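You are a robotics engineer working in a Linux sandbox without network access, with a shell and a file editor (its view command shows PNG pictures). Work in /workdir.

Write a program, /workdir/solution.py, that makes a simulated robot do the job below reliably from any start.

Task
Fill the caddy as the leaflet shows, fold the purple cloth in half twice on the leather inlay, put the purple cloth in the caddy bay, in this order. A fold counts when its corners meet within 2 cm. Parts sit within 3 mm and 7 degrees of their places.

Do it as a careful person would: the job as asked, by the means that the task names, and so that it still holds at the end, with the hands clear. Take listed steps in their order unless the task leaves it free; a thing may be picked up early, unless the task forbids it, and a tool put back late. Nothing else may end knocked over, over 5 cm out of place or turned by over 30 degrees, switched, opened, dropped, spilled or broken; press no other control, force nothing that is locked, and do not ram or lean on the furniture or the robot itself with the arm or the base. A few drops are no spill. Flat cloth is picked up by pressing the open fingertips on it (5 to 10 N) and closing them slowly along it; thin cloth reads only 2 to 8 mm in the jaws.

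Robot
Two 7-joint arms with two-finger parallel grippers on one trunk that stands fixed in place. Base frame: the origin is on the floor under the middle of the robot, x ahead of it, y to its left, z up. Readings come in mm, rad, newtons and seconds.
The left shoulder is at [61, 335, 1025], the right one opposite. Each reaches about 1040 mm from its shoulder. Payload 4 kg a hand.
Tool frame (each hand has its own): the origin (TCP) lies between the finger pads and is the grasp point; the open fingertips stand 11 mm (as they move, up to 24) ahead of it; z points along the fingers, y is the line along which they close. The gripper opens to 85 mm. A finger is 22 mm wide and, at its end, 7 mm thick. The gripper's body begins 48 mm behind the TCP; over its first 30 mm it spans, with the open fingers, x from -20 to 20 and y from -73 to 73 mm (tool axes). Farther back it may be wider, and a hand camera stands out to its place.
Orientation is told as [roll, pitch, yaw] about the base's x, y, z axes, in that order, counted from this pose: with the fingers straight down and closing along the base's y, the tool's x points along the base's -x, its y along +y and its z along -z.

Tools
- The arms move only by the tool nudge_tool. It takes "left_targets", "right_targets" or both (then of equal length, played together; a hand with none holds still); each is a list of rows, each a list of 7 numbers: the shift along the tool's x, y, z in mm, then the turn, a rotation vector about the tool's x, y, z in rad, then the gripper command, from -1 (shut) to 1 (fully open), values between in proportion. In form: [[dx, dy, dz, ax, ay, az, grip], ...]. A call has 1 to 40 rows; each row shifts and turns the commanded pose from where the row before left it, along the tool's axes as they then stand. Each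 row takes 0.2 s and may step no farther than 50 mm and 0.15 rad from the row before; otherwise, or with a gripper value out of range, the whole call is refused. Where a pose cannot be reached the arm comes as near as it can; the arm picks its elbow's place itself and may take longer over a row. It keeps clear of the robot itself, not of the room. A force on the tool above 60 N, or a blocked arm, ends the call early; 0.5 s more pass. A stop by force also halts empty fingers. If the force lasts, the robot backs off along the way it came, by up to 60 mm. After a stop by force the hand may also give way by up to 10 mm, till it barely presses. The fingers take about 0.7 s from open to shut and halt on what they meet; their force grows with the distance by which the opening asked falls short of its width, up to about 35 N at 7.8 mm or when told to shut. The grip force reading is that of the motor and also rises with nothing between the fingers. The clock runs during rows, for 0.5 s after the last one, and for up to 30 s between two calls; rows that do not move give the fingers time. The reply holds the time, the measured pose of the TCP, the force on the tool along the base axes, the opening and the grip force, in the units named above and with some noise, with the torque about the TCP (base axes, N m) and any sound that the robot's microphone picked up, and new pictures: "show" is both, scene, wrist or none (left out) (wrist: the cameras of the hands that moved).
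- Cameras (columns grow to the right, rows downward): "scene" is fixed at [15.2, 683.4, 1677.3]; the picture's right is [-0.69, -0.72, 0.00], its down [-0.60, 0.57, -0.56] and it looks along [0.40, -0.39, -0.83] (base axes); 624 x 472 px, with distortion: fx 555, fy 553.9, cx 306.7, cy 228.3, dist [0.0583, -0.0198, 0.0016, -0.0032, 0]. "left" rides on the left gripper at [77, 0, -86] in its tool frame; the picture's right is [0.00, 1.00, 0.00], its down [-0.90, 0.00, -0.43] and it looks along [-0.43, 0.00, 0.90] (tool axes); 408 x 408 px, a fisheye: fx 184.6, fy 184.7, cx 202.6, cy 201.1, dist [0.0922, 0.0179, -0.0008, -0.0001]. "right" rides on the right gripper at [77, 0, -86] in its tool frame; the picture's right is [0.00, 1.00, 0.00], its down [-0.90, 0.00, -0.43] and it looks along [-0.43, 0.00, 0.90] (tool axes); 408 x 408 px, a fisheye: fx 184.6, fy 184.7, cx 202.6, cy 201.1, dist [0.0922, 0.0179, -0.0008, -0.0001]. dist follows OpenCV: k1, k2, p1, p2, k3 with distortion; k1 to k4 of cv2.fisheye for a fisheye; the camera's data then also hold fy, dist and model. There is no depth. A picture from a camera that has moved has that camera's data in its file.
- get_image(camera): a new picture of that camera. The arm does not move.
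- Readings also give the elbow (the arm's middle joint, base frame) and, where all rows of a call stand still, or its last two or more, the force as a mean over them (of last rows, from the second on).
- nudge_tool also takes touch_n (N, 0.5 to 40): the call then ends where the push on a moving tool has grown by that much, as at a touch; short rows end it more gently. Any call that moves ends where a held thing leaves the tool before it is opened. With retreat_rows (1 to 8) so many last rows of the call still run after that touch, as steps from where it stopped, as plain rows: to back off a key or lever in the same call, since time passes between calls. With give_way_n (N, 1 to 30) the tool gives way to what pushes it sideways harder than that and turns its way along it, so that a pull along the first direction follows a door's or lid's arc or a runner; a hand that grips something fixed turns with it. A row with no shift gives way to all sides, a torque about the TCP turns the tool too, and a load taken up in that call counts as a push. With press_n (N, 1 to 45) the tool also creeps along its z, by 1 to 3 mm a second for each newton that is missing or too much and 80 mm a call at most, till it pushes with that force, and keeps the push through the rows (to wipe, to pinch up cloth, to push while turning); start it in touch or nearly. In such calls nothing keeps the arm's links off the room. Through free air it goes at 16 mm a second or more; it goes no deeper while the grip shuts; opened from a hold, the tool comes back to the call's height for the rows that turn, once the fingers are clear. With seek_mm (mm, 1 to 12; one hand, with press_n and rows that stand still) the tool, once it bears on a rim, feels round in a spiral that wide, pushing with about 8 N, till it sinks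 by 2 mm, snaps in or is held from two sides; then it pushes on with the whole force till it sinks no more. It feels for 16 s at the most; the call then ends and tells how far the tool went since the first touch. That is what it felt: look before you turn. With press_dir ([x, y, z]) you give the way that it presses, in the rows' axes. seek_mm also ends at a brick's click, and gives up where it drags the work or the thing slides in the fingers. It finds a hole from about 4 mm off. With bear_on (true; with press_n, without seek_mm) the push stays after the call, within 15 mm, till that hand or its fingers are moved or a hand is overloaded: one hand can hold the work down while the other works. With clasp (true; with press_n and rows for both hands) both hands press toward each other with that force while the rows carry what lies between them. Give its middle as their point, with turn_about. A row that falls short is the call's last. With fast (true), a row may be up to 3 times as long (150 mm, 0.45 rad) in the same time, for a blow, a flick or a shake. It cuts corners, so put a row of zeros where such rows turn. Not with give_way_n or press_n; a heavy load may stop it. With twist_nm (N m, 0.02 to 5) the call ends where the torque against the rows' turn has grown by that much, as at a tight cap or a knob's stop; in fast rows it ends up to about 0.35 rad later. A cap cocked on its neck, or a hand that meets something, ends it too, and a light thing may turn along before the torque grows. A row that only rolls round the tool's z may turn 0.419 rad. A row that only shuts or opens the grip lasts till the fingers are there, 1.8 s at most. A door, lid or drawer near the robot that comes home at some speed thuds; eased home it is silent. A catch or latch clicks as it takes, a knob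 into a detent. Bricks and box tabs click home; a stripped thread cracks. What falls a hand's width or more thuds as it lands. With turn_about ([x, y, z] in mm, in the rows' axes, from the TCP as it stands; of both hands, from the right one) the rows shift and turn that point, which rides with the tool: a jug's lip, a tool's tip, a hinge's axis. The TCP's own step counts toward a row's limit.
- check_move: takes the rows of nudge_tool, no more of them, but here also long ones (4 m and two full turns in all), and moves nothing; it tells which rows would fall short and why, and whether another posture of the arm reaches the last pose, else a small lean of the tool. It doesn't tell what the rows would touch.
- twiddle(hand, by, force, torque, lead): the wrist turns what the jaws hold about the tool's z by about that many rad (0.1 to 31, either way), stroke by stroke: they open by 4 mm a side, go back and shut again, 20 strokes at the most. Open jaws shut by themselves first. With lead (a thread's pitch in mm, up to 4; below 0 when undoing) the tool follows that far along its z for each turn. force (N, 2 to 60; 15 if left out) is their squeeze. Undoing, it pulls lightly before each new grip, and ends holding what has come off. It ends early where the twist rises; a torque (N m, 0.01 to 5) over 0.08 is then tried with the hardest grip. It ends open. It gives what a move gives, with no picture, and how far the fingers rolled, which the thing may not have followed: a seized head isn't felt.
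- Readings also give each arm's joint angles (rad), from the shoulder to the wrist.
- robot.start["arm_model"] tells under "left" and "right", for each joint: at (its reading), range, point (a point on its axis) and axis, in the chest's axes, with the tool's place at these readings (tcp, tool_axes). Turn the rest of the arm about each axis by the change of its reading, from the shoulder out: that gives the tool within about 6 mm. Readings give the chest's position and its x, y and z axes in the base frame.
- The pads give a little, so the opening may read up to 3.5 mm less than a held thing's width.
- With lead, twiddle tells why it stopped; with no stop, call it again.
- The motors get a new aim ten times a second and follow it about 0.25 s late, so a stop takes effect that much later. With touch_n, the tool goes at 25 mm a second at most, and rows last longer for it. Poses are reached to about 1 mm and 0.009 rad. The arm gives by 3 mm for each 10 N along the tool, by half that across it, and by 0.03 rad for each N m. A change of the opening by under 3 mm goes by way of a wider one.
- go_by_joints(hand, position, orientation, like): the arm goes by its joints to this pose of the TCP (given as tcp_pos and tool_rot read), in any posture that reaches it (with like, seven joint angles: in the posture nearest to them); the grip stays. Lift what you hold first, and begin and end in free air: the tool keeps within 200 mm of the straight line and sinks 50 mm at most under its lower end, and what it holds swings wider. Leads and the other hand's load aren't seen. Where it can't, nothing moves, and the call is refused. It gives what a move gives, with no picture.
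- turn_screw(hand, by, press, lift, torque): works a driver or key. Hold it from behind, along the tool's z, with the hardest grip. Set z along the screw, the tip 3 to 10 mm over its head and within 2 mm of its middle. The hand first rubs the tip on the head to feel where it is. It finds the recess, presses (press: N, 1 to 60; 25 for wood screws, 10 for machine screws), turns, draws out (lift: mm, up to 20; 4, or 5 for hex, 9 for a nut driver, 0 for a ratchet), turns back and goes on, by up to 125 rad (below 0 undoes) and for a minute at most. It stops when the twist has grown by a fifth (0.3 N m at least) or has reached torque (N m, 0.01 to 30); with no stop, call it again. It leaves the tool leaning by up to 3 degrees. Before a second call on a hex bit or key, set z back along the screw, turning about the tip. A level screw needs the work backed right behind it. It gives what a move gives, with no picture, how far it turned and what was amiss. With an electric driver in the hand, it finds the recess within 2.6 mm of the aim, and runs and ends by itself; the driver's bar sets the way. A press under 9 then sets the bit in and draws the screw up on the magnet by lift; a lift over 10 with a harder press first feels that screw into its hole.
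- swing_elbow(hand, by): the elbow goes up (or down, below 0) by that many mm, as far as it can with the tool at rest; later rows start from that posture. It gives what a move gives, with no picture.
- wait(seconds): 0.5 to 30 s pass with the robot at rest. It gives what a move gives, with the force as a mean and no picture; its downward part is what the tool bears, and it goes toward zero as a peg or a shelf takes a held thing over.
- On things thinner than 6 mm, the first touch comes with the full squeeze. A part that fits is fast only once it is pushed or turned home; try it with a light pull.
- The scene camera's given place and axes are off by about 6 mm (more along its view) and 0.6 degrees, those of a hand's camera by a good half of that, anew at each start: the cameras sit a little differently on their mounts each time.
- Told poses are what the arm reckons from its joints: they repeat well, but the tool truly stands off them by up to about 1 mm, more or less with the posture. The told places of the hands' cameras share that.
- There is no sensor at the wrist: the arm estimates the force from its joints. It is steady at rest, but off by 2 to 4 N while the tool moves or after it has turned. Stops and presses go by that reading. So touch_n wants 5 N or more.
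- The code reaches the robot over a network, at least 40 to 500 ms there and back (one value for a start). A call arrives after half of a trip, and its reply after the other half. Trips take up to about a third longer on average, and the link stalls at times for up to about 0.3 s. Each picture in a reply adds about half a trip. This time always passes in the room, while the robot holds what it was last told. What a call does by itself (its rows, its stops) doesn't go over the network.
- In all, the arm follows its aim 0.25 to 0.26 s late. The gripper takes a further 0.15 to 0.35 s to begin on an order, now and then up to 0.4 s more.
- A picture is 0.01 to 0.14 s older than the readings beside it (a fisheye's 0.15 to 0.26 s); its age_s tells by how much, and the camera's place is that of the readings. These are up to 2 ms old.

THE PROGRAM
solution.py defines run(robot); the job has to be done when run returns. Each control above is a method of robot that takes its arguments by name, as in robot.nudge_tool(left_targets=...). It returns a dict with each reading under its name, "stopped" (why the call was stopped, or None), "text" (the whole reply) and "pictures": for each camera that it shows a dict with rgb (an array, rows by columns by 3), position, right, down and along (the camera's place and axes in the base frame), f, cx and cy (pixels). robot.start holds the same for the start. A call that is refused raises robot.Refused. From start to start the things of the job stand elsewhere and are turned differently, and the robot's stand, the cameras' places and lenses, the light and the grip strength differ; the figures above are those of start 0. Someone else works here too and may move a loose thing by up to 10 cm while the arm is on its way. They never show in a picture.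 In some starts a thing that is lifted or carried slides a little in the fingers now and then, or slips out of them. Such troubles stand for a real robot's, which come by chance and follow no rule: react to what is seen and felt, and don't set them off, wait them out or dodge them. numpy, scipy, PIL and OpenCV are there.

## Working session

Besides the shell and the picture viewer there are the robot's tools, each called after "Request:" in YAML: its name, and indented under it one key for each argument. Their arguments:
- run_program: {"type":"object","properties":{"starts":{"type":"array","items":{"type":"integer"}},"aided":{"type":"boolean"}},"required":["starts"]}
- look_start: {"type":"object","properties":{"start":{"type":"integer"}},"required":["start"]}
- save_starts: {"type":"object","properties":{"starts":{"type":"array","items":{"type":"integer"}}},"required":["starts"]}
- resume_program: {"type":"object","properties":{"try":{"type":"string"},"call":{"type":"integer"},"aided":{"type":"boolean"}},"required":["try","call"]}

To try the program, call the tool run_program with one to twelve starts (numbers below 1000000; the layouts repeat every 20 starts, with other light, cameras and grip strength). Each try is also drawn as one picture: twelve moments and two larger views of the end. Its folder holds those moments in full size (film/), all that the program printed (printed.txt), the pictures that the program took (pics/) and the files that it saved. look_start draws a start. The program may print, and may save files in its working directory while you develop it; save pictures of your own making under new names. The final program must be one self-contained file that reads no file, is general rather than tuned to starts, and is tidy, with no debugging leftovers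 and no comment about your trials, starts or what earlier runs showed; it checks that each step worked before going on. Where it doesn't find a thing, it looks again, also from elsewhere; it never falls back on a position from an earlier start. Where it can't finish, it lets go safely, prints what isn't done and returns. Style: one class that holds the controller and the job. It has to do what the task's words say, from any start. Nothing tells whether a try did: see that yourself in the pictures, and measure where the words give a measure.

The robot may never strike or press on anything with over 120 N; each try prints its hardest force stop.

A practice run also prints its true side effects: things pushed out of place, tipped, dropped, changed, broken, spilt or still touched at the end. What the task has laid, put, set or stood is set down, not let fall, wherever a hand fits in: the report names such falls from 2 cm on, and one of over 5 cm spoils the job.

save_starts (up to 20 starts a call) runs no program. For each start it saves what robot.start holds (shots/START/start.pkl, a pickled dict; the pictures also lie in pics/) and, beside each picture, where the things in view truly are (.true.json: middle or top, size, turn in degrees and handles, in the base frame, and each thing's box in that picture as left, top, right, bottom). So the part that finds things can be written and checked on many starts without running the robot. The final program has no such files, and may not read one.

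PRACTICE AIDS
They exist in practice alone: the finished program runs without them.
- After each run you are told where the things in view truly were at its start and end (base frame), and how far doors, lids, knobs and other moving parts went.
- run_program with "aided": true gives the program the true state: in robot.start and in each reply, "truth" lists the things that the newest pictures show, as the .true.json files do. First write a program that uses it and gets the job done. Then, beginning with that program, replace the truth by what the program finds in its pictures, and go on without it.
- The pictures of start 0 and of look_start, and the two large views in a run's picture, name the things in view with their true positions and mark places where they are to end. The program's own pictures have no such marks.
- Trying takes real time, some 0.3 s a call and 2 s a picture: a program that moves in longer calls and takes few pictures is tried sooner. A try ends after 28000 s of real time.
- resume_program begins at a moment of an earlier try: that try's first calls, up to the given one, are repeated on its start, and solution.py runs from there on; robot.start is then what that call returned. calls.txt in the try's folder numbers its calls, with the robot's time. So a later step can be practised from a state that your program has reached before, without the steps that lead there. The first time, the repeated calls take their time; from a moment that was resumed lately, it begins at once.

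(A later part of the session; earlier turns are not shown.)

View /workdir/v/a.png

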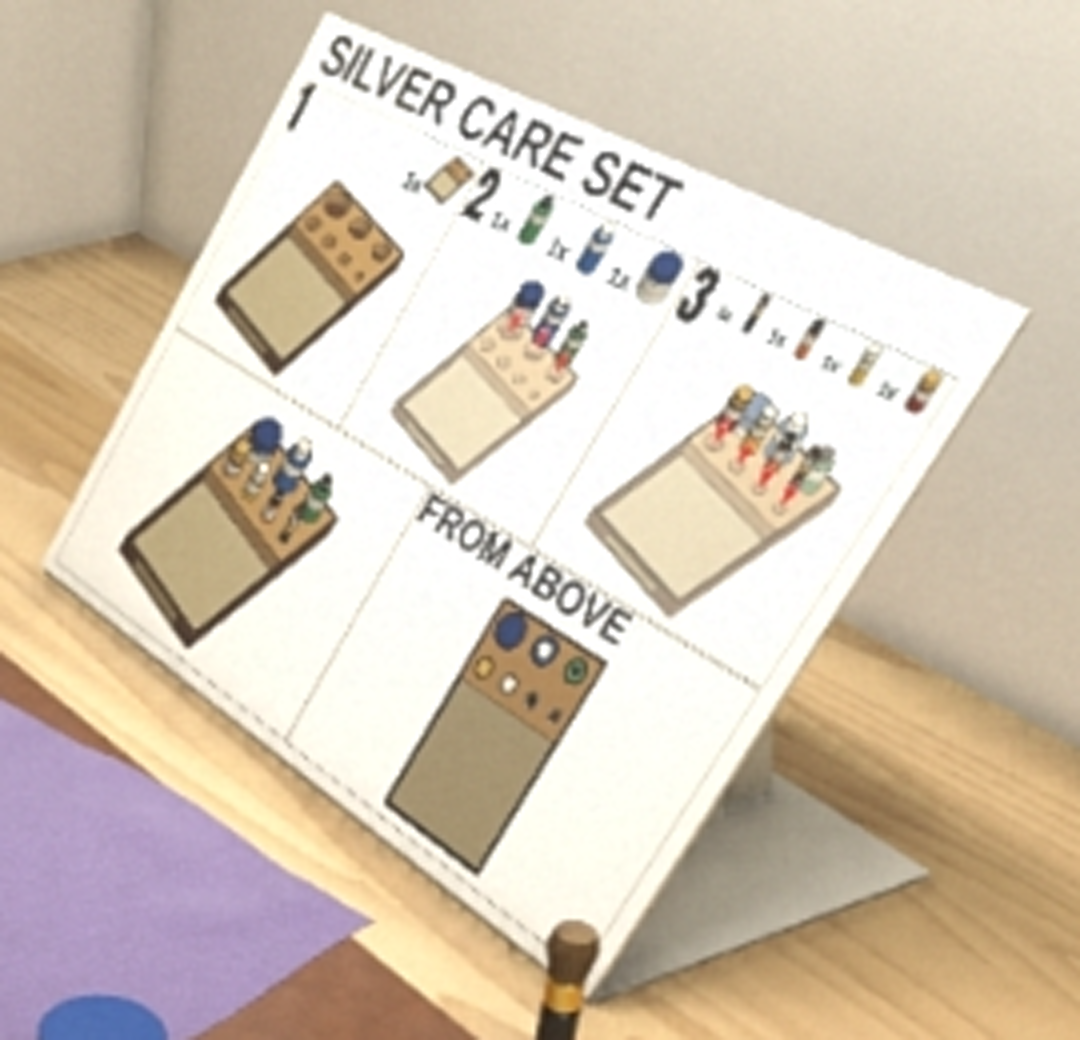

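```bash
cd /workdir; mkdir -p dev; cat > dev/base.py <<'EOF'
import numpy as np, cv2, pickle, time
from scipy.spatial.transform import Rotation as Rot
R0 = np.diag([-1.0, 1.0, -1.0])
def rot_of(rpy): return Rot.from_euler('xyz', rpy).as_matrix() @ R0
def rpy_of(R): return Rot.from_matrix(R @ R0).as_euler('xyz')
def tool(yaw, tilt=0.0):
    """yaw deg about base z; tilt deg about tool y (positive: the camera side goes up)"""
    return Rot.from_euler('z', yaw, degrees=True).as_matrix() @ R0 @ Rot.from_euler('y', tilt, degrees=True).as_matrix()
class Ctl:
    def __init__(s, robot):
        s.r = robot; s.last = robot.start; s.grip = {'left': 1.0, 'right': 1.0}; s.log = []
    def pose(s, h):
        return np.array(s.last[h + '_tcp_pos'], float), rot_of(s.last[h + '_tool_rot'])
    def rows(s, h, wps, step=45, ang=0.14, grip=None):
        p, R = s.pose(h); out = []
        g = s.grip[h] if grip is None else grip
        for p1, R1 in wps:
            p1 = np.array(p1, float); R1 = R if R1 is None else R1
            rv = Rot.from_matrix(R.T @ R1).as_rotvec()
            n = max(1, int(np.ceil(max(np.linalg.norm(p1 - p) / step, np.linalg.norm(rv) / ang))))
            d = (p1 - p) / n
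            for i in range(n):
                out.append([*(R.T @ d), *(rv / n), g]); R = R @ Rot.from_rotvec(rv / n).as_matrix()
            p = p1
        return [[float(x) for x in r] for r in out]
    def move(s, h, wps, show=None, step=45, grip=None, still=0, **kw):
        if grip is not None: s.grip[h] = grip
        rows = s.rows(h, wps, step) + [[0, 0, 0, 0, 0, 0, s.grip[h]]] * still
        while rows:
            part, rows = rows[:40], rows[40:]
            a = dict(kw); a[h + '_targets'] = part
            if show and not rows: a['show'] = show
            s.last = s.r.nudge_tool(**a)
        return s.last
    def keep(s, name, rep=None):
        s.log.append((name, rep or s.last))
    def dump(s, fn='log.pkl'):
        pickle.dump([(n, dict(r)) for n, r in s.log], open(fn, 'wb'))
EOF
cat > dev/e1.py <<'EOF'
def run(robot):
    c = Ctl(robot)
    print([k for k in robot.start]); print([m for m in dir(robot) if not m.startswith('_')])
    T = {t['name']: t for t in robot.start['truth']} if isinstance(robot.start['truth'], list) else robot.start['truth']
    print(T)
    h = 'left'
    def shot(name, p, R):
        t0 = time.time()
        r = c.move(h, [(p, R)], show='wrist', still=1)
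        print(name, p, r['left_tcp_pos'], r['left_tool_rot'], r['left_joint angles'], r['stopped'], r['t'], round(time.time() - t0, 2))
        c.keep(name)
    shot('leaf1', [640, 221, 960], tool(0, -30))
    print(c.last['text'])
    shot('leaf2', [700, 250, 900], tool(0, -30))
    shot('leaf3', [640, 221, 960], tool(0, 0))
    shot('cad1', [620, 570, 900], tool(0, 0))
    shot('cad2', [620, 570, 800], tool(0, 0))
    shot('cad3', [620, 570, 830], tool(-90, 0))
    shot('cad4', [620, 570, 830], tool(-179, 0))
    shot('cad5', [620, 570, 830], tool(-179, 25))
    shot('it1', [520, 100, 950], tool(-179, 25))
    shot('it2', [520, 100, 860], tool(-179, 0))
    c.dump()
EOF
cat dev/base.py dev/e1.py > solution.py
```

```text
(no output)
```

Request:
run_program:
  starts: [0]
  aided: true

```text
start 0: the program ran to its end; ended at 25 s after 10 calls; force stops 0; side effects: none; picture: runs/002_start0/film.png
truly, at the start (base frame, mm): silver dip jar middle [590.0, 197.0, 766.0], turned -43.0 degrees; polish bottle middle [341.0, 130.0, 780.0], turned 1.0 degrees; rinse bottle middle [510.0, 53.0, 781.0], turned 138.0 degrees; rouge stick middle [397.0, 204.0, 770.0], turned 56.0 degrees; swab tube middle [470.0, -26.0, 776.0], turned 62.0 degrees; wax stick middle [513.0, 116.0, 771.0], turned 102.0 degrees; dusting brush middle [567.0, 41.0, 780.0], turned 160.0 degrees; purple cloth middle [504.0, 230.0, 740.0], its own corners [[379.0, 363.0, 741.0], [370.0, 113.0, 741.0], [622.0, 102.0, 741.0], [630.0, 351.0, 742.0]], 100% lying open; leather inlay top [520.0, 280.0, 740.0], turned -90.0 degrees; caddy bay top [458.0, 570.0, 745.0], turned -90.0 degrees; caddy middle [515.0, 570.0, 754.0], turned -90.0 degrees; silver care set leaflet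 middle [830.0, 221.0, 873.0], turned -91.0 degrees
truly, at the end (base frame, mm): silver dip jar middle [590.0, 197.0, 766.0], turned -43.0 degrees; polish bottle middle [341.0, 130.0, 780.0], turned 1.0 degrees; rinse bottle middle [510.0, 53.0, 781.0], turned 138.0 degrees; rouge stick middle [397.0, 204.0, 770.0], turned 56.0 degrees; swab tube middle [470.0, -26.0, 776.0], turned 62.0 degrees; wax stick middle [513.0, 116.0, 771.0], turned 102.0 degrees; dusting brush middle [567.0, 41.0, 780.0], turned 160.0 degrees; purple cloth middle [504.0, 230.0, 740.0], its own corners [[379.0, 363.0, 741.0], [370.0, 113.0, 741.0], [622.0, 102.0, 741.0], [630.0, 351.0, 742.0]], 100% lying open; leather inlay top [520.0, 280.0, 740.0], turned -90.0 degrees; caddy bay top [458.0, 570.0, 745.0], turned -90.0 degrees; grey goods tray middle [515.0, 5.0, 745.0], turned -90.0 degrees; silver care set leaflet middle [830.0, 221.0, 873.0], turned -91.0 degrees
ddy bay', 'top': [458.0, 570.0, 745.0], 'size': [182.0, 187.0], 'yaw': -90.0}, 'caddy': {'name': 'caddy', 'centre': [515.0, 570.0, 754.0], 'size': [194.0, 312.0, 28.0], 'yaw': -90.0, 'tilt': 0, 'foot_top_z': [740.0, 768.0]}, 'silver care set leaflet': {'name': 'silver care set leaflet', 'centre': [830.0, 221.0, 873.0], 'size': [420.0, 193.0, 265.0], 'yaw': -91.0, 'tilt': 0, 'foot_top_z': [740.0, 1005.0]}}
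leaf1 [640, 221, 960] [639.7, 221.4, 959.2] [0.005, -0.524, -0.002] [0.792, 0.527, 0.805, 1.752, -0.583, 0.536, -2.866] None 2.1 1.69
t: 2.1
left_tcp_pos: [639.7, 221.4, 959.2]
left_tool_rot: [0.005, -0.524, -0.002]
left_contact_force: [1.1, -1.0, -1.3]
left_torque: [-0.02, 0.34, 0.02]
left_grip_width: 85.2
left_finger_force: 0.1
left_joint angles: [0.792, 0.527, 0.805, 1.752, -0.583, 0.536, -2.866]
left_elbow: [215.9, 181.9, 1386.0]
right_tcp_pos: [508.7, -485.5, 999.6]
right_tool_rot: [0.0, -0.002, 0.0]
right_contact_force: [0.6, -0.7, -0.5]
right_torque: [0.1, 0.1, 0.09]
right_grip_width: 85.2
right_finger_force: 0.0
right_joint angles: [0.22, 0.532, 0.904, 1.48, -0.422, 1.333, -2.426]
right_elbow: [274.1, -289.9, 1385.1]
left joints allow a turn about the tool's z of: [6.283, -0.698]
chest position: [-0.1, 0.0, 1024.9]
chest axes: [[1.0, -0.0001, 0.0], [0.0001, 1.0, 0.0], [0.0, 0.0, 1.0]]
leaf2 [700, 250, 900] [700.5, 249.4, 900.4] [-0.002, -0.522, 0.001] [0.55, 0.688, 0.628, 1.635, -0.73, 0.478, -2.702] None 3.7 1.32
leaf3 [640, 221, 960] [639.5, 221.3, 959.7] [0.002, -0.003, 0.002] [0.504, 0.796, 0.721, 1.075, -0.496, 1.428, -3.023] None 5.9 1.86
cad1 [620, 570, 900] [620.7, 569.6, 898.5] [-0.004, 0.0, -0.004] [-0.117, 0.894, 0.675, 1.075, -0.527, 1.335, -2.421] None 8.8 2.16
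cad2 [620, 570, 800] [619.9, 569.8, 800.0] [0.002, 0.0, 0.004] [-0.113, 1.002, 0.635, 1.192, -0.586, 1.124, -2.375] None 10.6 1.38
cad3 [620, 570, 830] [620.5, 570.2, 831.3] [-0.002, 0.0, -1.573] [-0.271, 0.911, 0.29, 1.15, -0.253, 1.114, -1.004] None 14.1 2.51
cad4 [620, 570, 830] [620.4, 570.7, 829.8] [0.002, 0.004, -3.126] [-0.447, 0.908, -0.08, 1.147, 0.068, 1.087, 0.351] None 17.6 2.85
cad5 [620, 570, 830] [619.7, 569.5, 830.0] [-0.002, 0.431, -3.121] [-0.675, 0.742, -0.271, 1.669, -0.042, 0.363, 0.524] None 19.7 2.43
it1 [520, 100, 950] [518.1, 100.2, 950.7] [0.0, 0.435, -3.128] [0.899, 0.37, 0.384, 1.857, 0.178, 0.578, -0.709] None 23.0 2.33
it2 [520, 100, 860] [520.4, 100.0, 859.7] [0.003, 0.005, -3.124] [0.555, 0.665, 0.155, 1.545, -0.122, 0.934, -0.377] None 24.9 1.5
```

```bash
cd /workdir; ls -R runs/002_start0 | head -50; head -c 900 runs/002_start0/printed.txt; cat runs/002_start0/calls.txt | cut -c1-200; cat > dev/sheet.py <<'EOF'
import sys, pickle, cv2, numpy as np
def sheet(ims, fn, cols=3, scale=1.0, names=None):
    out=[]
    for i,im in enumerate(ims):
        im=np.ascontiguousarray(im)
        if scale!=1: im=cv2.resize(im,None,fx=scale,fy=scale,interpolation=cv2.INTER_CUBIC if scale>1 else cv2.INTER_AREA)
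        else: im=im.copy()
        if names: cv2.putText(im,str(names[i]),(4,16),0,0.55,(255,255,0),2)
        out.append(im)
    H=max(o.shape[0] for o in out); W=max(o.shape[1] for o in out)
    out=[np.pad(o,((0,H-o.shape[0]),(0,W-o.shape[1]),(0,0))) for o in out]
    while len(out)%cols: out.append(np.zeros_like(out[0]))
    cv2.imwrite(fn,np.vstack([np.hstack(out[i:i+cols]) for i in range(0,len(out),cols)])[...,::-1])
if __name__=='__main__':
    L=pickle.load(open(sys.argv[1],'rb'))
    cols=int(sys.argv[2]); sc=float(sys.argv[3]); pats=sys.argv[4:]
    ims=[];names=[]
    for n,r in L:
        if pats and not any(p in n for p in pats): continue
        for c,p in r['pictures'].items(): ims.append(p['rgb']); names.append(n)
    sheet(ims,'/workdir/v/a.png',cols,sc,names)
EOF
python3 dev/sheet.py runs/002_start0/log.pkl 4 1.1
```

```text
runs/002_start0:
calls.txt
film
film.png
log.pkl
pics
printed.txt
solution.py

runs/002_start0/film:
00_0s.png
01_0s.png
02_6s.png
03_6s.png
04_14s.png
05_14s.png
06_20s.png
07_20s.png
08_25s.png
09_25s.png
10_25s.png
11_25s.png

runs/002_start0/pics:
000_left.json
000_left.png
000_right.json
000_right.png
000_scene.json
000_scene.png
001_left.json
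001_left.png
002_left.json
002_left.png
003_left.json
003_left.png
005_left.json
005_left.png
006_left.json
006_left.png
007_left.json
007_left.png
009_left.json
009_left.png
010_left.json
010_left.png
012_left.json
012_left.png
013_left.json
013_left.png
['stopped', 'text', 't', 'left_tcp_pos', 'left_tool_rot', 'left_contact_force', 'left_torque', 'left_grip_width', 'left_finger_force', 'left_joint angles', 'left_elbow', 'right_tcp_pos', 'right_tool_rot', 'right_contact_force', 'right_torque', 'right_grip_width', 'right_finger_force', 'right_joint angles', 'right_elbow', 'chest position', 'chest axes', 'truth', 'pictures', 'arm_model']
['Refused', 'start']
{'silver dip jar': {'name': 'silver dip jar', 'centre': [590.0, 197.0, 766.0], 'size': [48.0, 48.0, 50.0], 'yaw': -43.0, 'tilt': 0, 'foot_top_z': [740.0, 791.0]}, 'polish bottle': {'name': 'polish bottle', 'centre': [341.0, 130.0, 780.0], 'size': [38.0, 38.0, 80.0], 'yaw': 1.0, 'tilt': 0, 'foot_top_z': [740.0, 820.0]}, 'rinse bottle': {'name': 'rinse bottle', 'centre': [510.0, 53.0, 781.0], 'size': [32.0, 32.0, 74.0], 'yaw': 138.0, 'tilt': 0, 'foot_top_z': [744.0, 818.0]}, 'rouge stick1 2.1 s nudge_tool
2 3.7 s nudge_tool
3 5.9 s nudge_tool
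4 8.8 s nudge_tool
5 10.6 s nudge_tool
6 14.1 s nudge_tool
7 17.6 s nudge_tool
8 19.7 s nudge_tool
9 23.0 s nudge_tool
10 24.9 s nudge_tool
```

View /workdir/v/a.png

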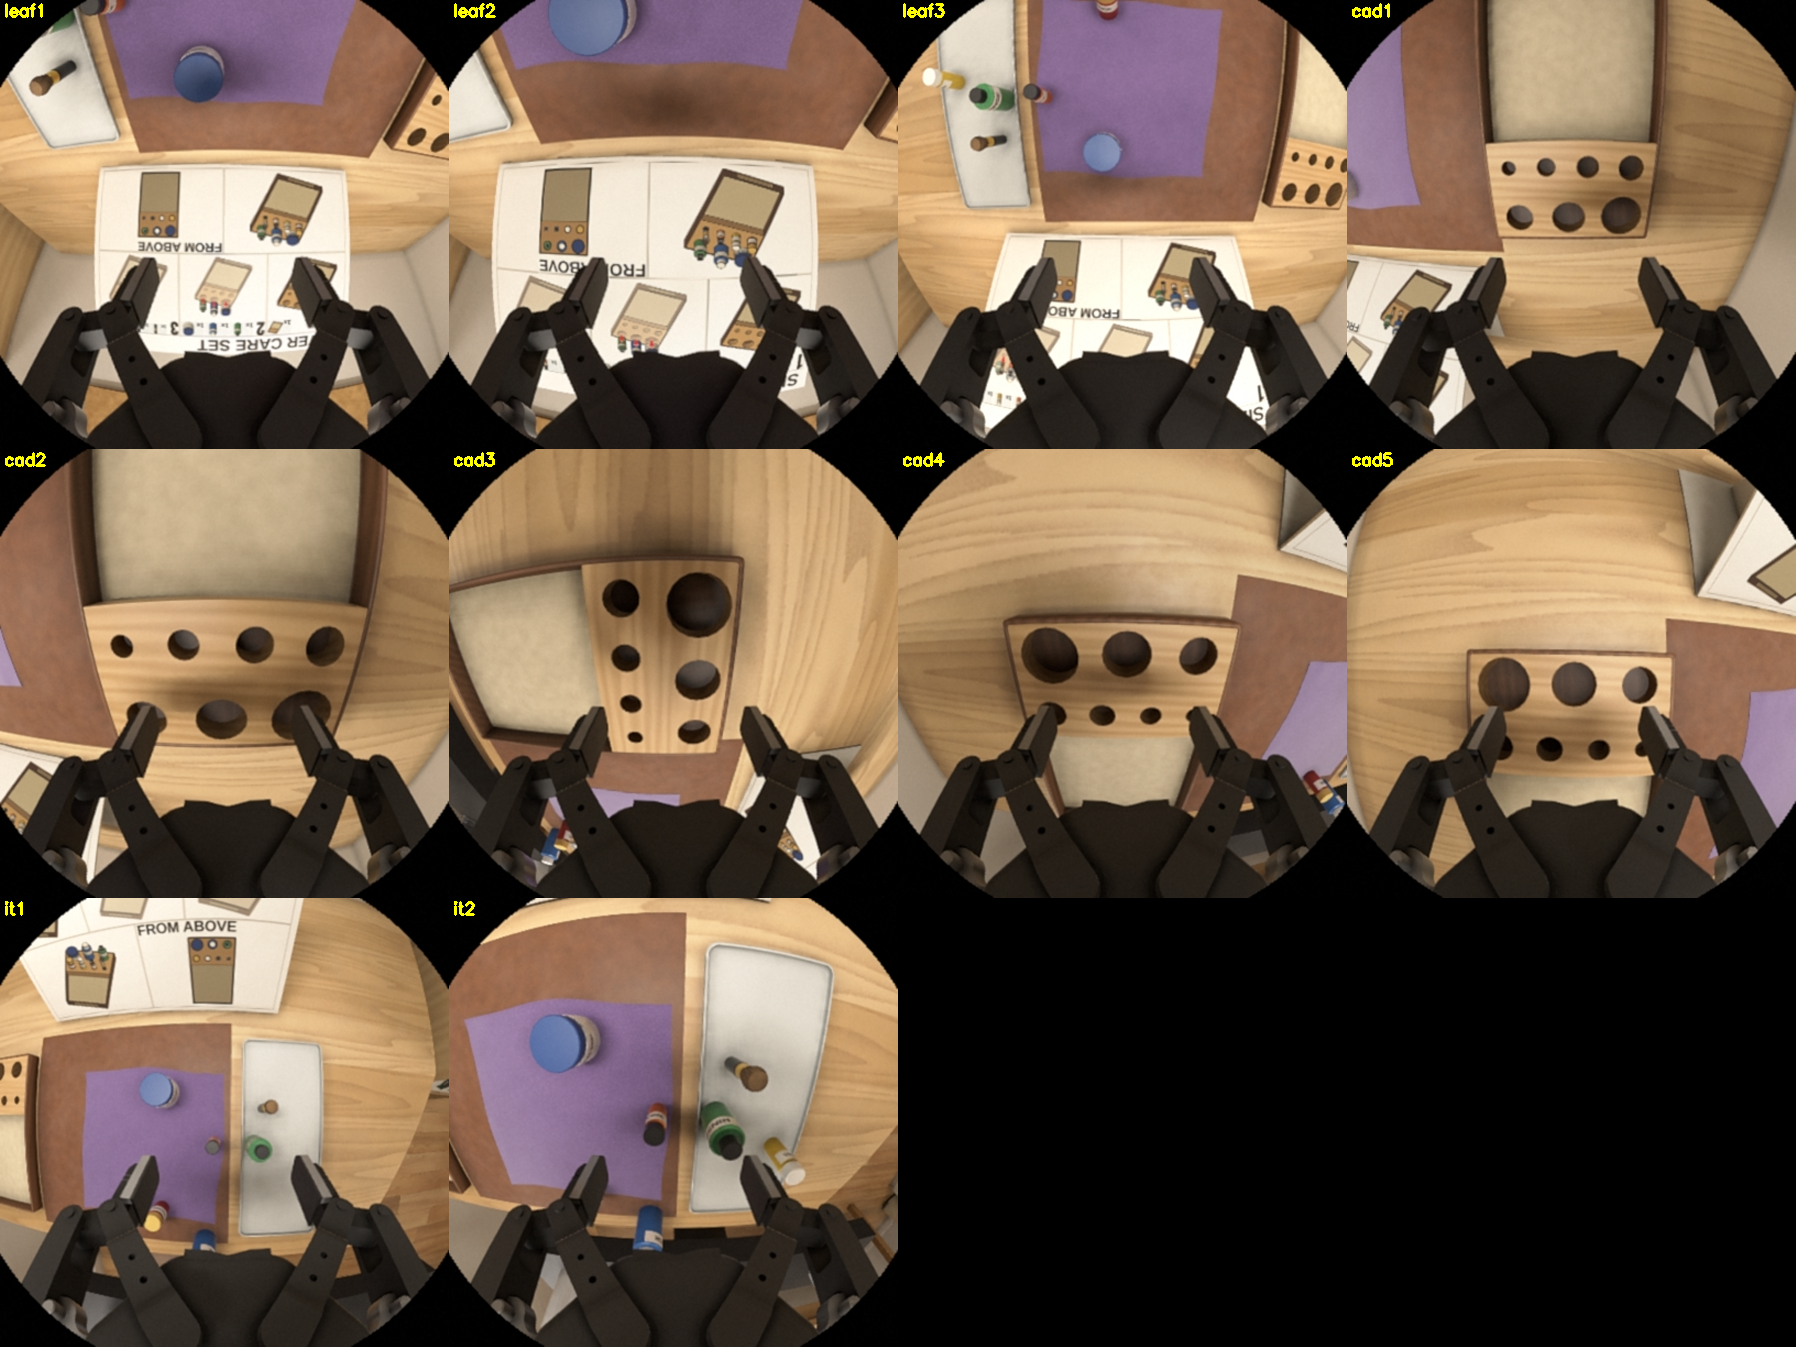

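```bash
cd /workdir; cat > dev/cam.py <<'EOF'
import numpy as np, cv2
class View:
    def __init__(s, pic):
        s.rgb = np.asarray(pic['rgb']); s.pos = np.array(pic['position'], float)
        s.R = np.array([pic['right'], pic['down'], pic['along']], float).T
        s.f = np.array([pic['f'], pic.get('fy', pic['f'])], float); s.c = np.array([pic['cx'], pic['cy']], float)
        s.dist = np.array(pic.get('dist', [0] * 5), float); s.fish = pic.get('model') == 'fisheye'
    def project(s, P):
        q = (np.asarray(P, float) - s.pos) @ s.R
        if s.fish:
            r = np.hypot(q[..., 0], q[..., 1]) + 1e-9; th = np.arctan2(r, q[..., 2]); t2 = th * th; k = s.dist
            d = th * (1 + t2 * (k[0] + t2 * (k[1] + t2 * (k[2] + t2 * k[3]))))
            return q[..., :2] * (d / r)[..., None] * s.f + s.c
        x, y = q[..., 0] / q[..., 2], q[..., 1] / q[..., 2]; r2 = x * x + y * y; k1, k2, p1, p2, k3 = s.dist
        m = 1 + r2 * (k1 + r2 * (k2 + r2 * k3))
        return np.stack([x * m + 2 * p1 * x * y + p2 * (r2 + 2 * x * x), y * m + p1 * (r2 + 2 * y * y) + 2 * p2 * x * y], -1) * s.f + s.c
    def rays(s, uv):
        m = (np.asarray(uv, float) - s.c) / s.f
        d = np.hypot(m[..., 0], m[..., 1]) + 1e-9; th = d.copy(); k = s.dist
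        for _ in range(8):
            t2 = th * th
            th = th - (th * (1 + t2 * (k[0] + t2 * (k[1] + t2 * (k[2] + t2 * k[3])))) - d) / (1 + t2 * (3 * k[0] + t2 * (5 * k[1] + t2 * (7 * k[2] + 9 * t2 * k[3]))))
        q = np.concatenate([m * (np.sin(th) / d)[..., None], np.cos(th)[..., None]], -1)
        return q @ s.R.T
    def on_plane(s, uv, z):
        d = s.rays(uv); return s.pos + d * ((z - s.pos[2]) / d[..., 2])[..., None]
    def ortho(s, x0, x1, y0, y1, z, res):
        """rows: x decreasing, cols: y decreasing"""
        X, Y = np.meshgrid(np.arange(x1, x0, -res), np.arange(y1, y0, -res), indexing='ij')
        uv = s.project(np.stack([X, Y, np.full_like(X, z, dtype=float)], -1)).astype(np.float32)
        return cv2.remap(s.rgb, uv[..., 0], uv[..., 1], cv2.INTER_CUBIC)
EOF
cat > dev/t1.py <<'EOF'
import sys; sys.path.insert(0,'/workdir/dev')
from cam import *; from sheet import sheet; from base import *
L=pickle.load(open('runs/002_start0/log.pkl','rb'))
ims=[]
for n,r in L:
    v=View(r['pictures']['left']); p=np.array(r['left_tcp_pos']); R=rot_of(r['left_tool_rot'])
    print(n,((v.pos-p)@R).round(2), Rot.from_matrix(R.T@v.R).as_euler('xyz',degrees=True).round(2))
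    if not n.startswith('cad'): continue
    o=v.ortho(530,690,460,680,766,0.5); ims.append(o)
    g=o[...,0].astype(float); m=(g<0.5*np.percentile(g,70)).astype(np.uint8)
    cs,_=cv2.findContours(m,cv2.RETR_LIST,cv2.CHAIN_APPROX_NONE)
    for c in cs:
        if len(c)<40: continue
        (cx,cy),(a,b),an=cv2.fitEllipse(c)
        if max(a,b)/min(a,b)<1.15 and cv2.contourArea(c)>0.9*np.pi*a*b/4: print('    ',round(690-cy*.5-515,1),round(680-cx*.5-570,1),round(a*.5+.5,1),round(b*.5+.5,1))
sheet(ims,'v/a.png',3)
EOF
python3 dev/t1.py
```

```text
leaf1 [ 76.09  -1.38 -87.18] [-2.545e+01  2.000e-02  9.002e+01]
leaf2 [ 76.31  -1.06 -87.15] [-2.546e+01 -1.000e-02  9.001e+01]
leaf3 [ 76.64  -1.27 -87.03] [-25.45  -0.    90.04]
cad1 [ 76.6   -0.96 -87.2 ] [-2.545e+01  4.000e-02  8.996e+01]
     68.7 -70.3 13.9 14.6
     68.7 -28.2 17.8 18.6
     68.6 17.3 22.6 23.1
     68.8 65.5 27.3 27.5
     128.3 -3.9 37.2 37.5
     125.9 59.2 48.2 48.5
cad2 [ 76.4   -0.92 -87.1 ] [-2.548e+01 -3.000e-02  9.001e+01]
     68.7 -68.8 14.9 15.4
     68.6 18.6 23.5 23.6
     68.7 66.9 27.7 28.1
     128.0 -2.5 38.2 38.3
cad3 [ 7.57e+01  6.00e-02 -8.74e+01] [-25.44  -0.    90.03]
     67.0 -72.5 14.4 14.6
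     67.0 -30.7 18.8 19.0
     67.1 14.5 23.5 24.0
     67.3 62.5 28.6 28.8
     127.1 -65.7 30.1 31.9
     126.8 -7.6 35.3 39.1
     125.3 56.5 49.3 49.5
cad4 [ 77.04   1.27 -86.99] [-2.557e+01  1.000e-02  9.000e+01]
     63.9 -29.1 18.9 18.9
     63.8 16.3 23.2 23.3
     124.1 -64.6 31.5 32.4
     123.7 -4.9 38.6 39.5
     121.7 58.9 49.3 49.5
cad5 [ 77.09   1.42 -87.06] [-2.547e+01  4.000e-02  8.997e+01]
     64.9 -28.6 19.6 20.0
     64.6 15.9 24.0 24.6
     124.1 -5.1 37.2 37.6
it1 [ 77.36   1.16 -86.78] [-2.554e+01 -2.000e-02  9.002e+01]
it2 [ 77.13   1.41 -87.21] [-2.552e+01  4.000e-02  9.005e+01]
```

View /workdir/v/a.png

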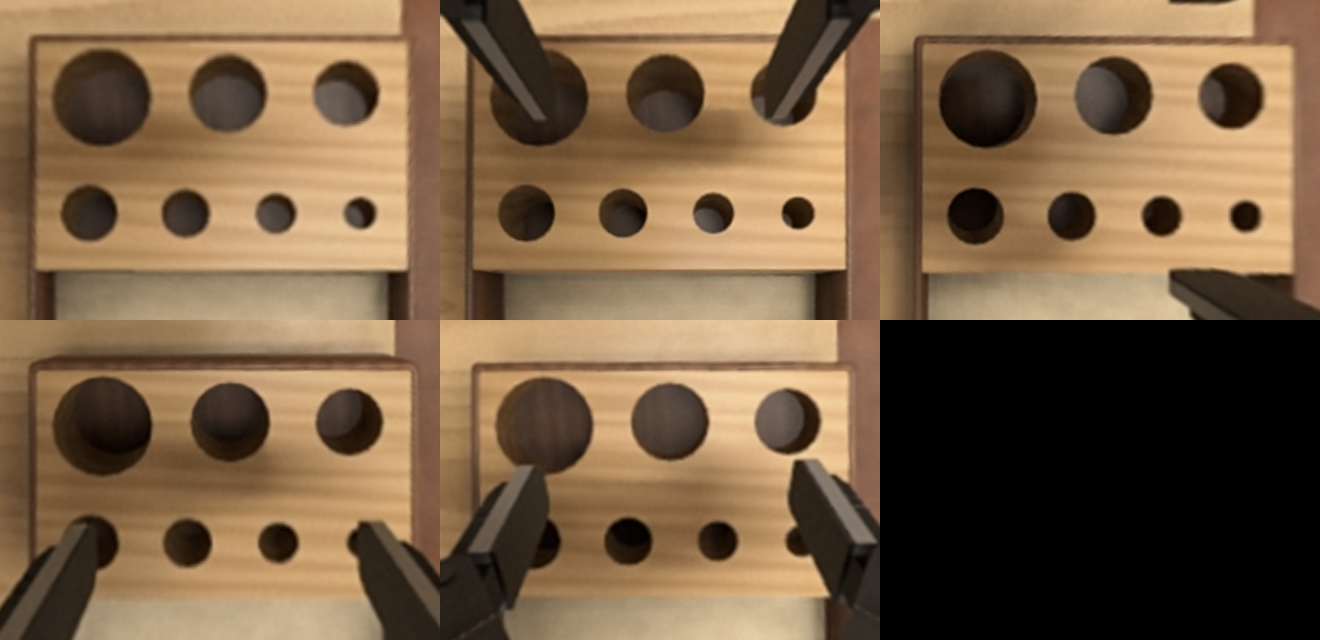

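```bash
cd /workdir; python3 -c "
import cv2,pickle,numpy as np
a=cv2.imread('shots/12/pics/000_scene.png')[210:425,190:480]
b=cv2.imread('shots/7/pics/000_scene.png')[225:450,190:490]
a=cv2.resize(a,(870,645),interpolation=cv2.INTER_CUBIC);b=cv2.resize(b,(860,645),interpolation=cv2.INTER_CUBIC)
cv2.imwrite('v/a.png',np.hstack([a,b]))
for i in range(0,20,4):
    d=pickle.load(open(f'shots/{i}/start.pkl','rb'))
    for c in ['left','right']:
        p=d['pictures'][c]; print(i,c,p['f'],p['fy'],p['cx'],p['cy'],p['dist'],(p['position']-np.array(d[c+'_tcp_pos'])).round(1))
import json
for i in (1,5):
  for t in json.load(open(f'shots/{i}/pics/000_scene.true.json'))['things']:
    if 'tray' in t['name']: print(t)
"
```

```text
0 left 184.6 184.7 202.6 201.1 [ 0.0922  0.0179 -0.0008 -0.0001] [-76.6  -1.   87.1]
0 right 184.6 184.7 202.6 201.1 [ 0.0922  0.0179 -0.0008 -0.0001] [-77.2  -0.5  87.3]
4 left 184.6 184.7 202.6 201.1 [ 0.0922  0.0179 -0.0008 -0.0001] [-75.9  -0.1  86.9]
4 right 184.6 184.7 202.6 201.1 [ 0.0922  0.0179 -0.0008 -0.0001] [-76.6  -0.5  87. ]
8 left 184.6 184.7 202.6 201.1 [ 0.0922  0.0179 -0.0008 -0.0001] [-78.2  -0.5  87.5]
8 right 184.6 184.7 202.6 201.1 [ 0.0922  0.0179 -0.0008 -0.0001] [-77.1   0.1  87.7]
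12 left 184.6 184.7 202.6 201.1 [ 0.0922  0.0179 -0.0008 -0.0001] [-77.4   0.9  87.3]
12 right 184.6 184.7 202.6 201.1 [ 0.0922  0.0179 -0.0008 -0.0001] [-76.6   0.6  87.5]
16 left 184.6 184.7 202.6 201.1 [ 0.0922  0.0179 -0.0008 -0.0001] [-75.3  -0.1  87.4]
16 right 184.6 184.7 202.6 201.1 [ 0.0922  0.0179 -0.0008 -0.0001] [-76.7  -0.4  87.4]
{'name': 'grey goods tray', 'centre': [415.0, -44.0, 745.0], 'size': [135.0, 330.0, 10.0], 'yaw': -90.0, 'tilt': 0, 'foot_top_z': [740.0, 750.0], 'box': [342, 178, 439, 336]}
{'name': 'grey goods tray', 'centre': [565.0, -95.0, 745.0], 'size': [135.0, 330.0, 10.0], 'yaw': -90.0, 'tilt': 0, 'foot_top_z': [740.0, 750.0], 'box': [284, 266, 430, 332]}
```

View /workdir/v/a.png

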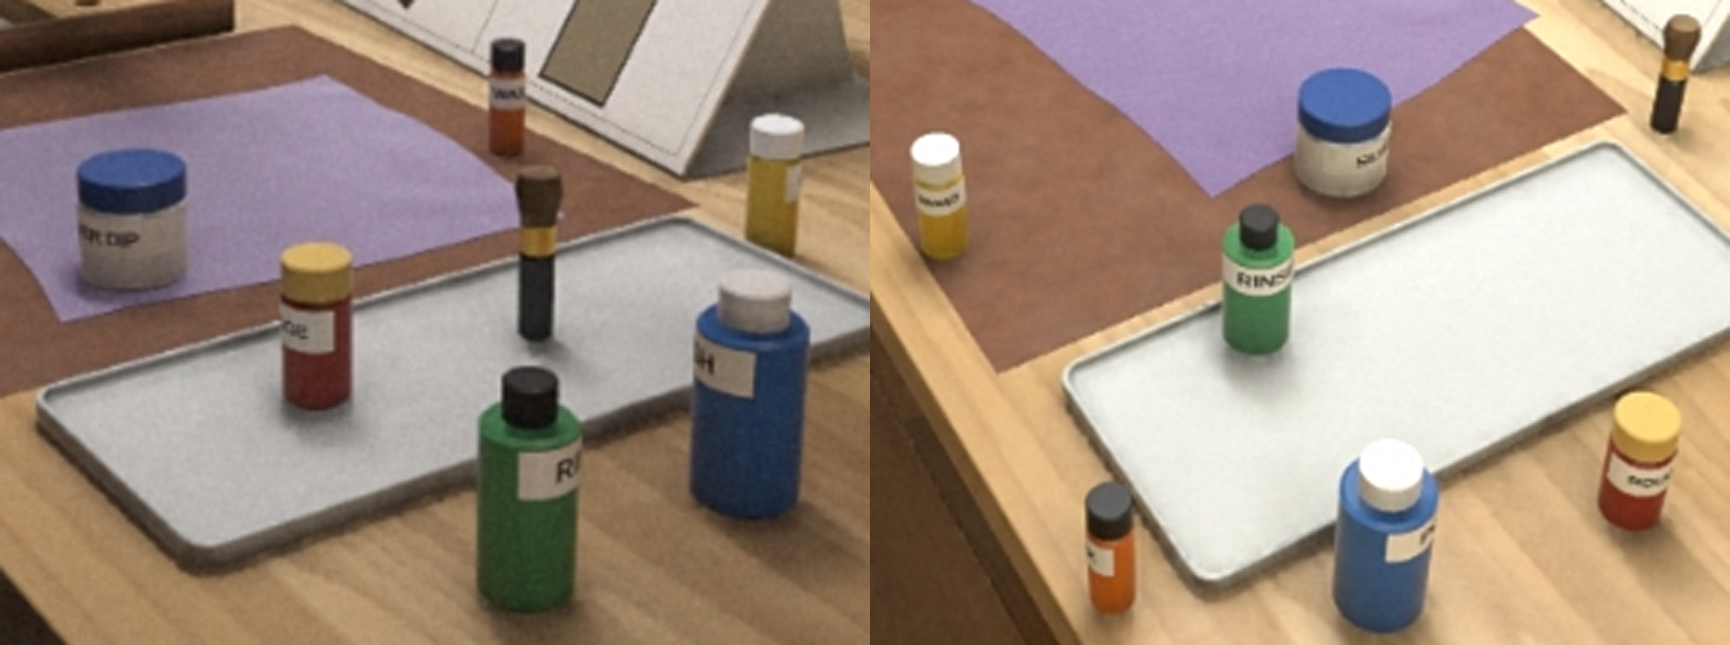

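```bash
cd /workdir; cat > dev/e2.py <<'EOF'
def truth(rep, T):
    for t in rep.get('truth', []): T[t['name']] = t
def run(robot):
    c = Ctl(robot); T = {}; truth(robot.start, T)
    h = 'left'
    def shot(name, p, R, via=()):
        r = c.move(h, list(via) + [(p, R)], show='wrist', still=2)
        truth(r, T)
        print(name, np.round(p), r['left_tcp_pos'], r['left_tool_rot'], r['left_joint angles'], r['stopped'], r['t'])
        c.keep(name)
    pr = c.pose('right')[0]
    c.move('right', [([pr[0], pr[1], 1100], None), ([380, -520, 1100], None)])
    p = c.pose(h)[0]
    c.move(h, [([p[0], p[1], 1050], None), ([450, 400, 1050], tool(-90, 0))])
    shot('sv1', [450, 400, 1050], tool(-179, 25))
    cx, cy = T['caddy']['centre'][:2]
    H = np.array([cx + 95, cy, 766.0])
    def look(name, tgt, d, yaw, tilt, up=12, via=()):
        R = tool(yaw, tilt)
        a = np.radians(25.5 - up)
        ray = R @ np.array([-np.sin(a), 0, np.cos(a)])
        shot(name, tgt - d * ray - R @ np.array([77, 0, -87.0]), R, via)
    for i, (d, yaw, tilt) in enumerate([(160, -179, 25), (230, -179, 25), (160, -179, 0), (160, -135, 0), (160, -90, 0), (160, -90, 20), (160, -45, 0), (160, 0, 0), (230, 0, 0), (160, 0, -20), (160, -90, 0), (160, -179, 0), (160, -225, 0), (160, -270, 0), (160, -179, 25)]):
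        look('cad%d' % i, H, d, yaw, tilt)
    shot('sv2', [450, 200, 1050], tool(-179, 25))
    shot('sv3', [450, -50, 1050], tool(-200, 25))
    for n in ['silver dip jar', 'polish bottle', 'rinse bottle', 'rouge stick', 'swab tube', 'wax stick', 'dusting brush']:
        q = np.array(T[n]['centre'], float)
        az = np.degrees(np.arctan2(q[1] - 335, q[0] - 61)); u = np.array([np.cos(np.radians(az)), np.sin(np.radians(az)), 0])
        for k, (back, tilt) in enumerate([(0, 0 if np.hypot(q[1] - 335, q[0] - 61) < 680 else 25), (90, 25), (140, 45)]):
            shot('%s%d' % (n.split()[0], k), [*(q - u * back)[:2], 862], tool(az - 179, tilt))
    c.keep('truth', {'T': T, 'pictures': {}})
    c.dump()
EOF
cat dev/base.py dev/e2.py > solution.py
```

```text
(no output)
```

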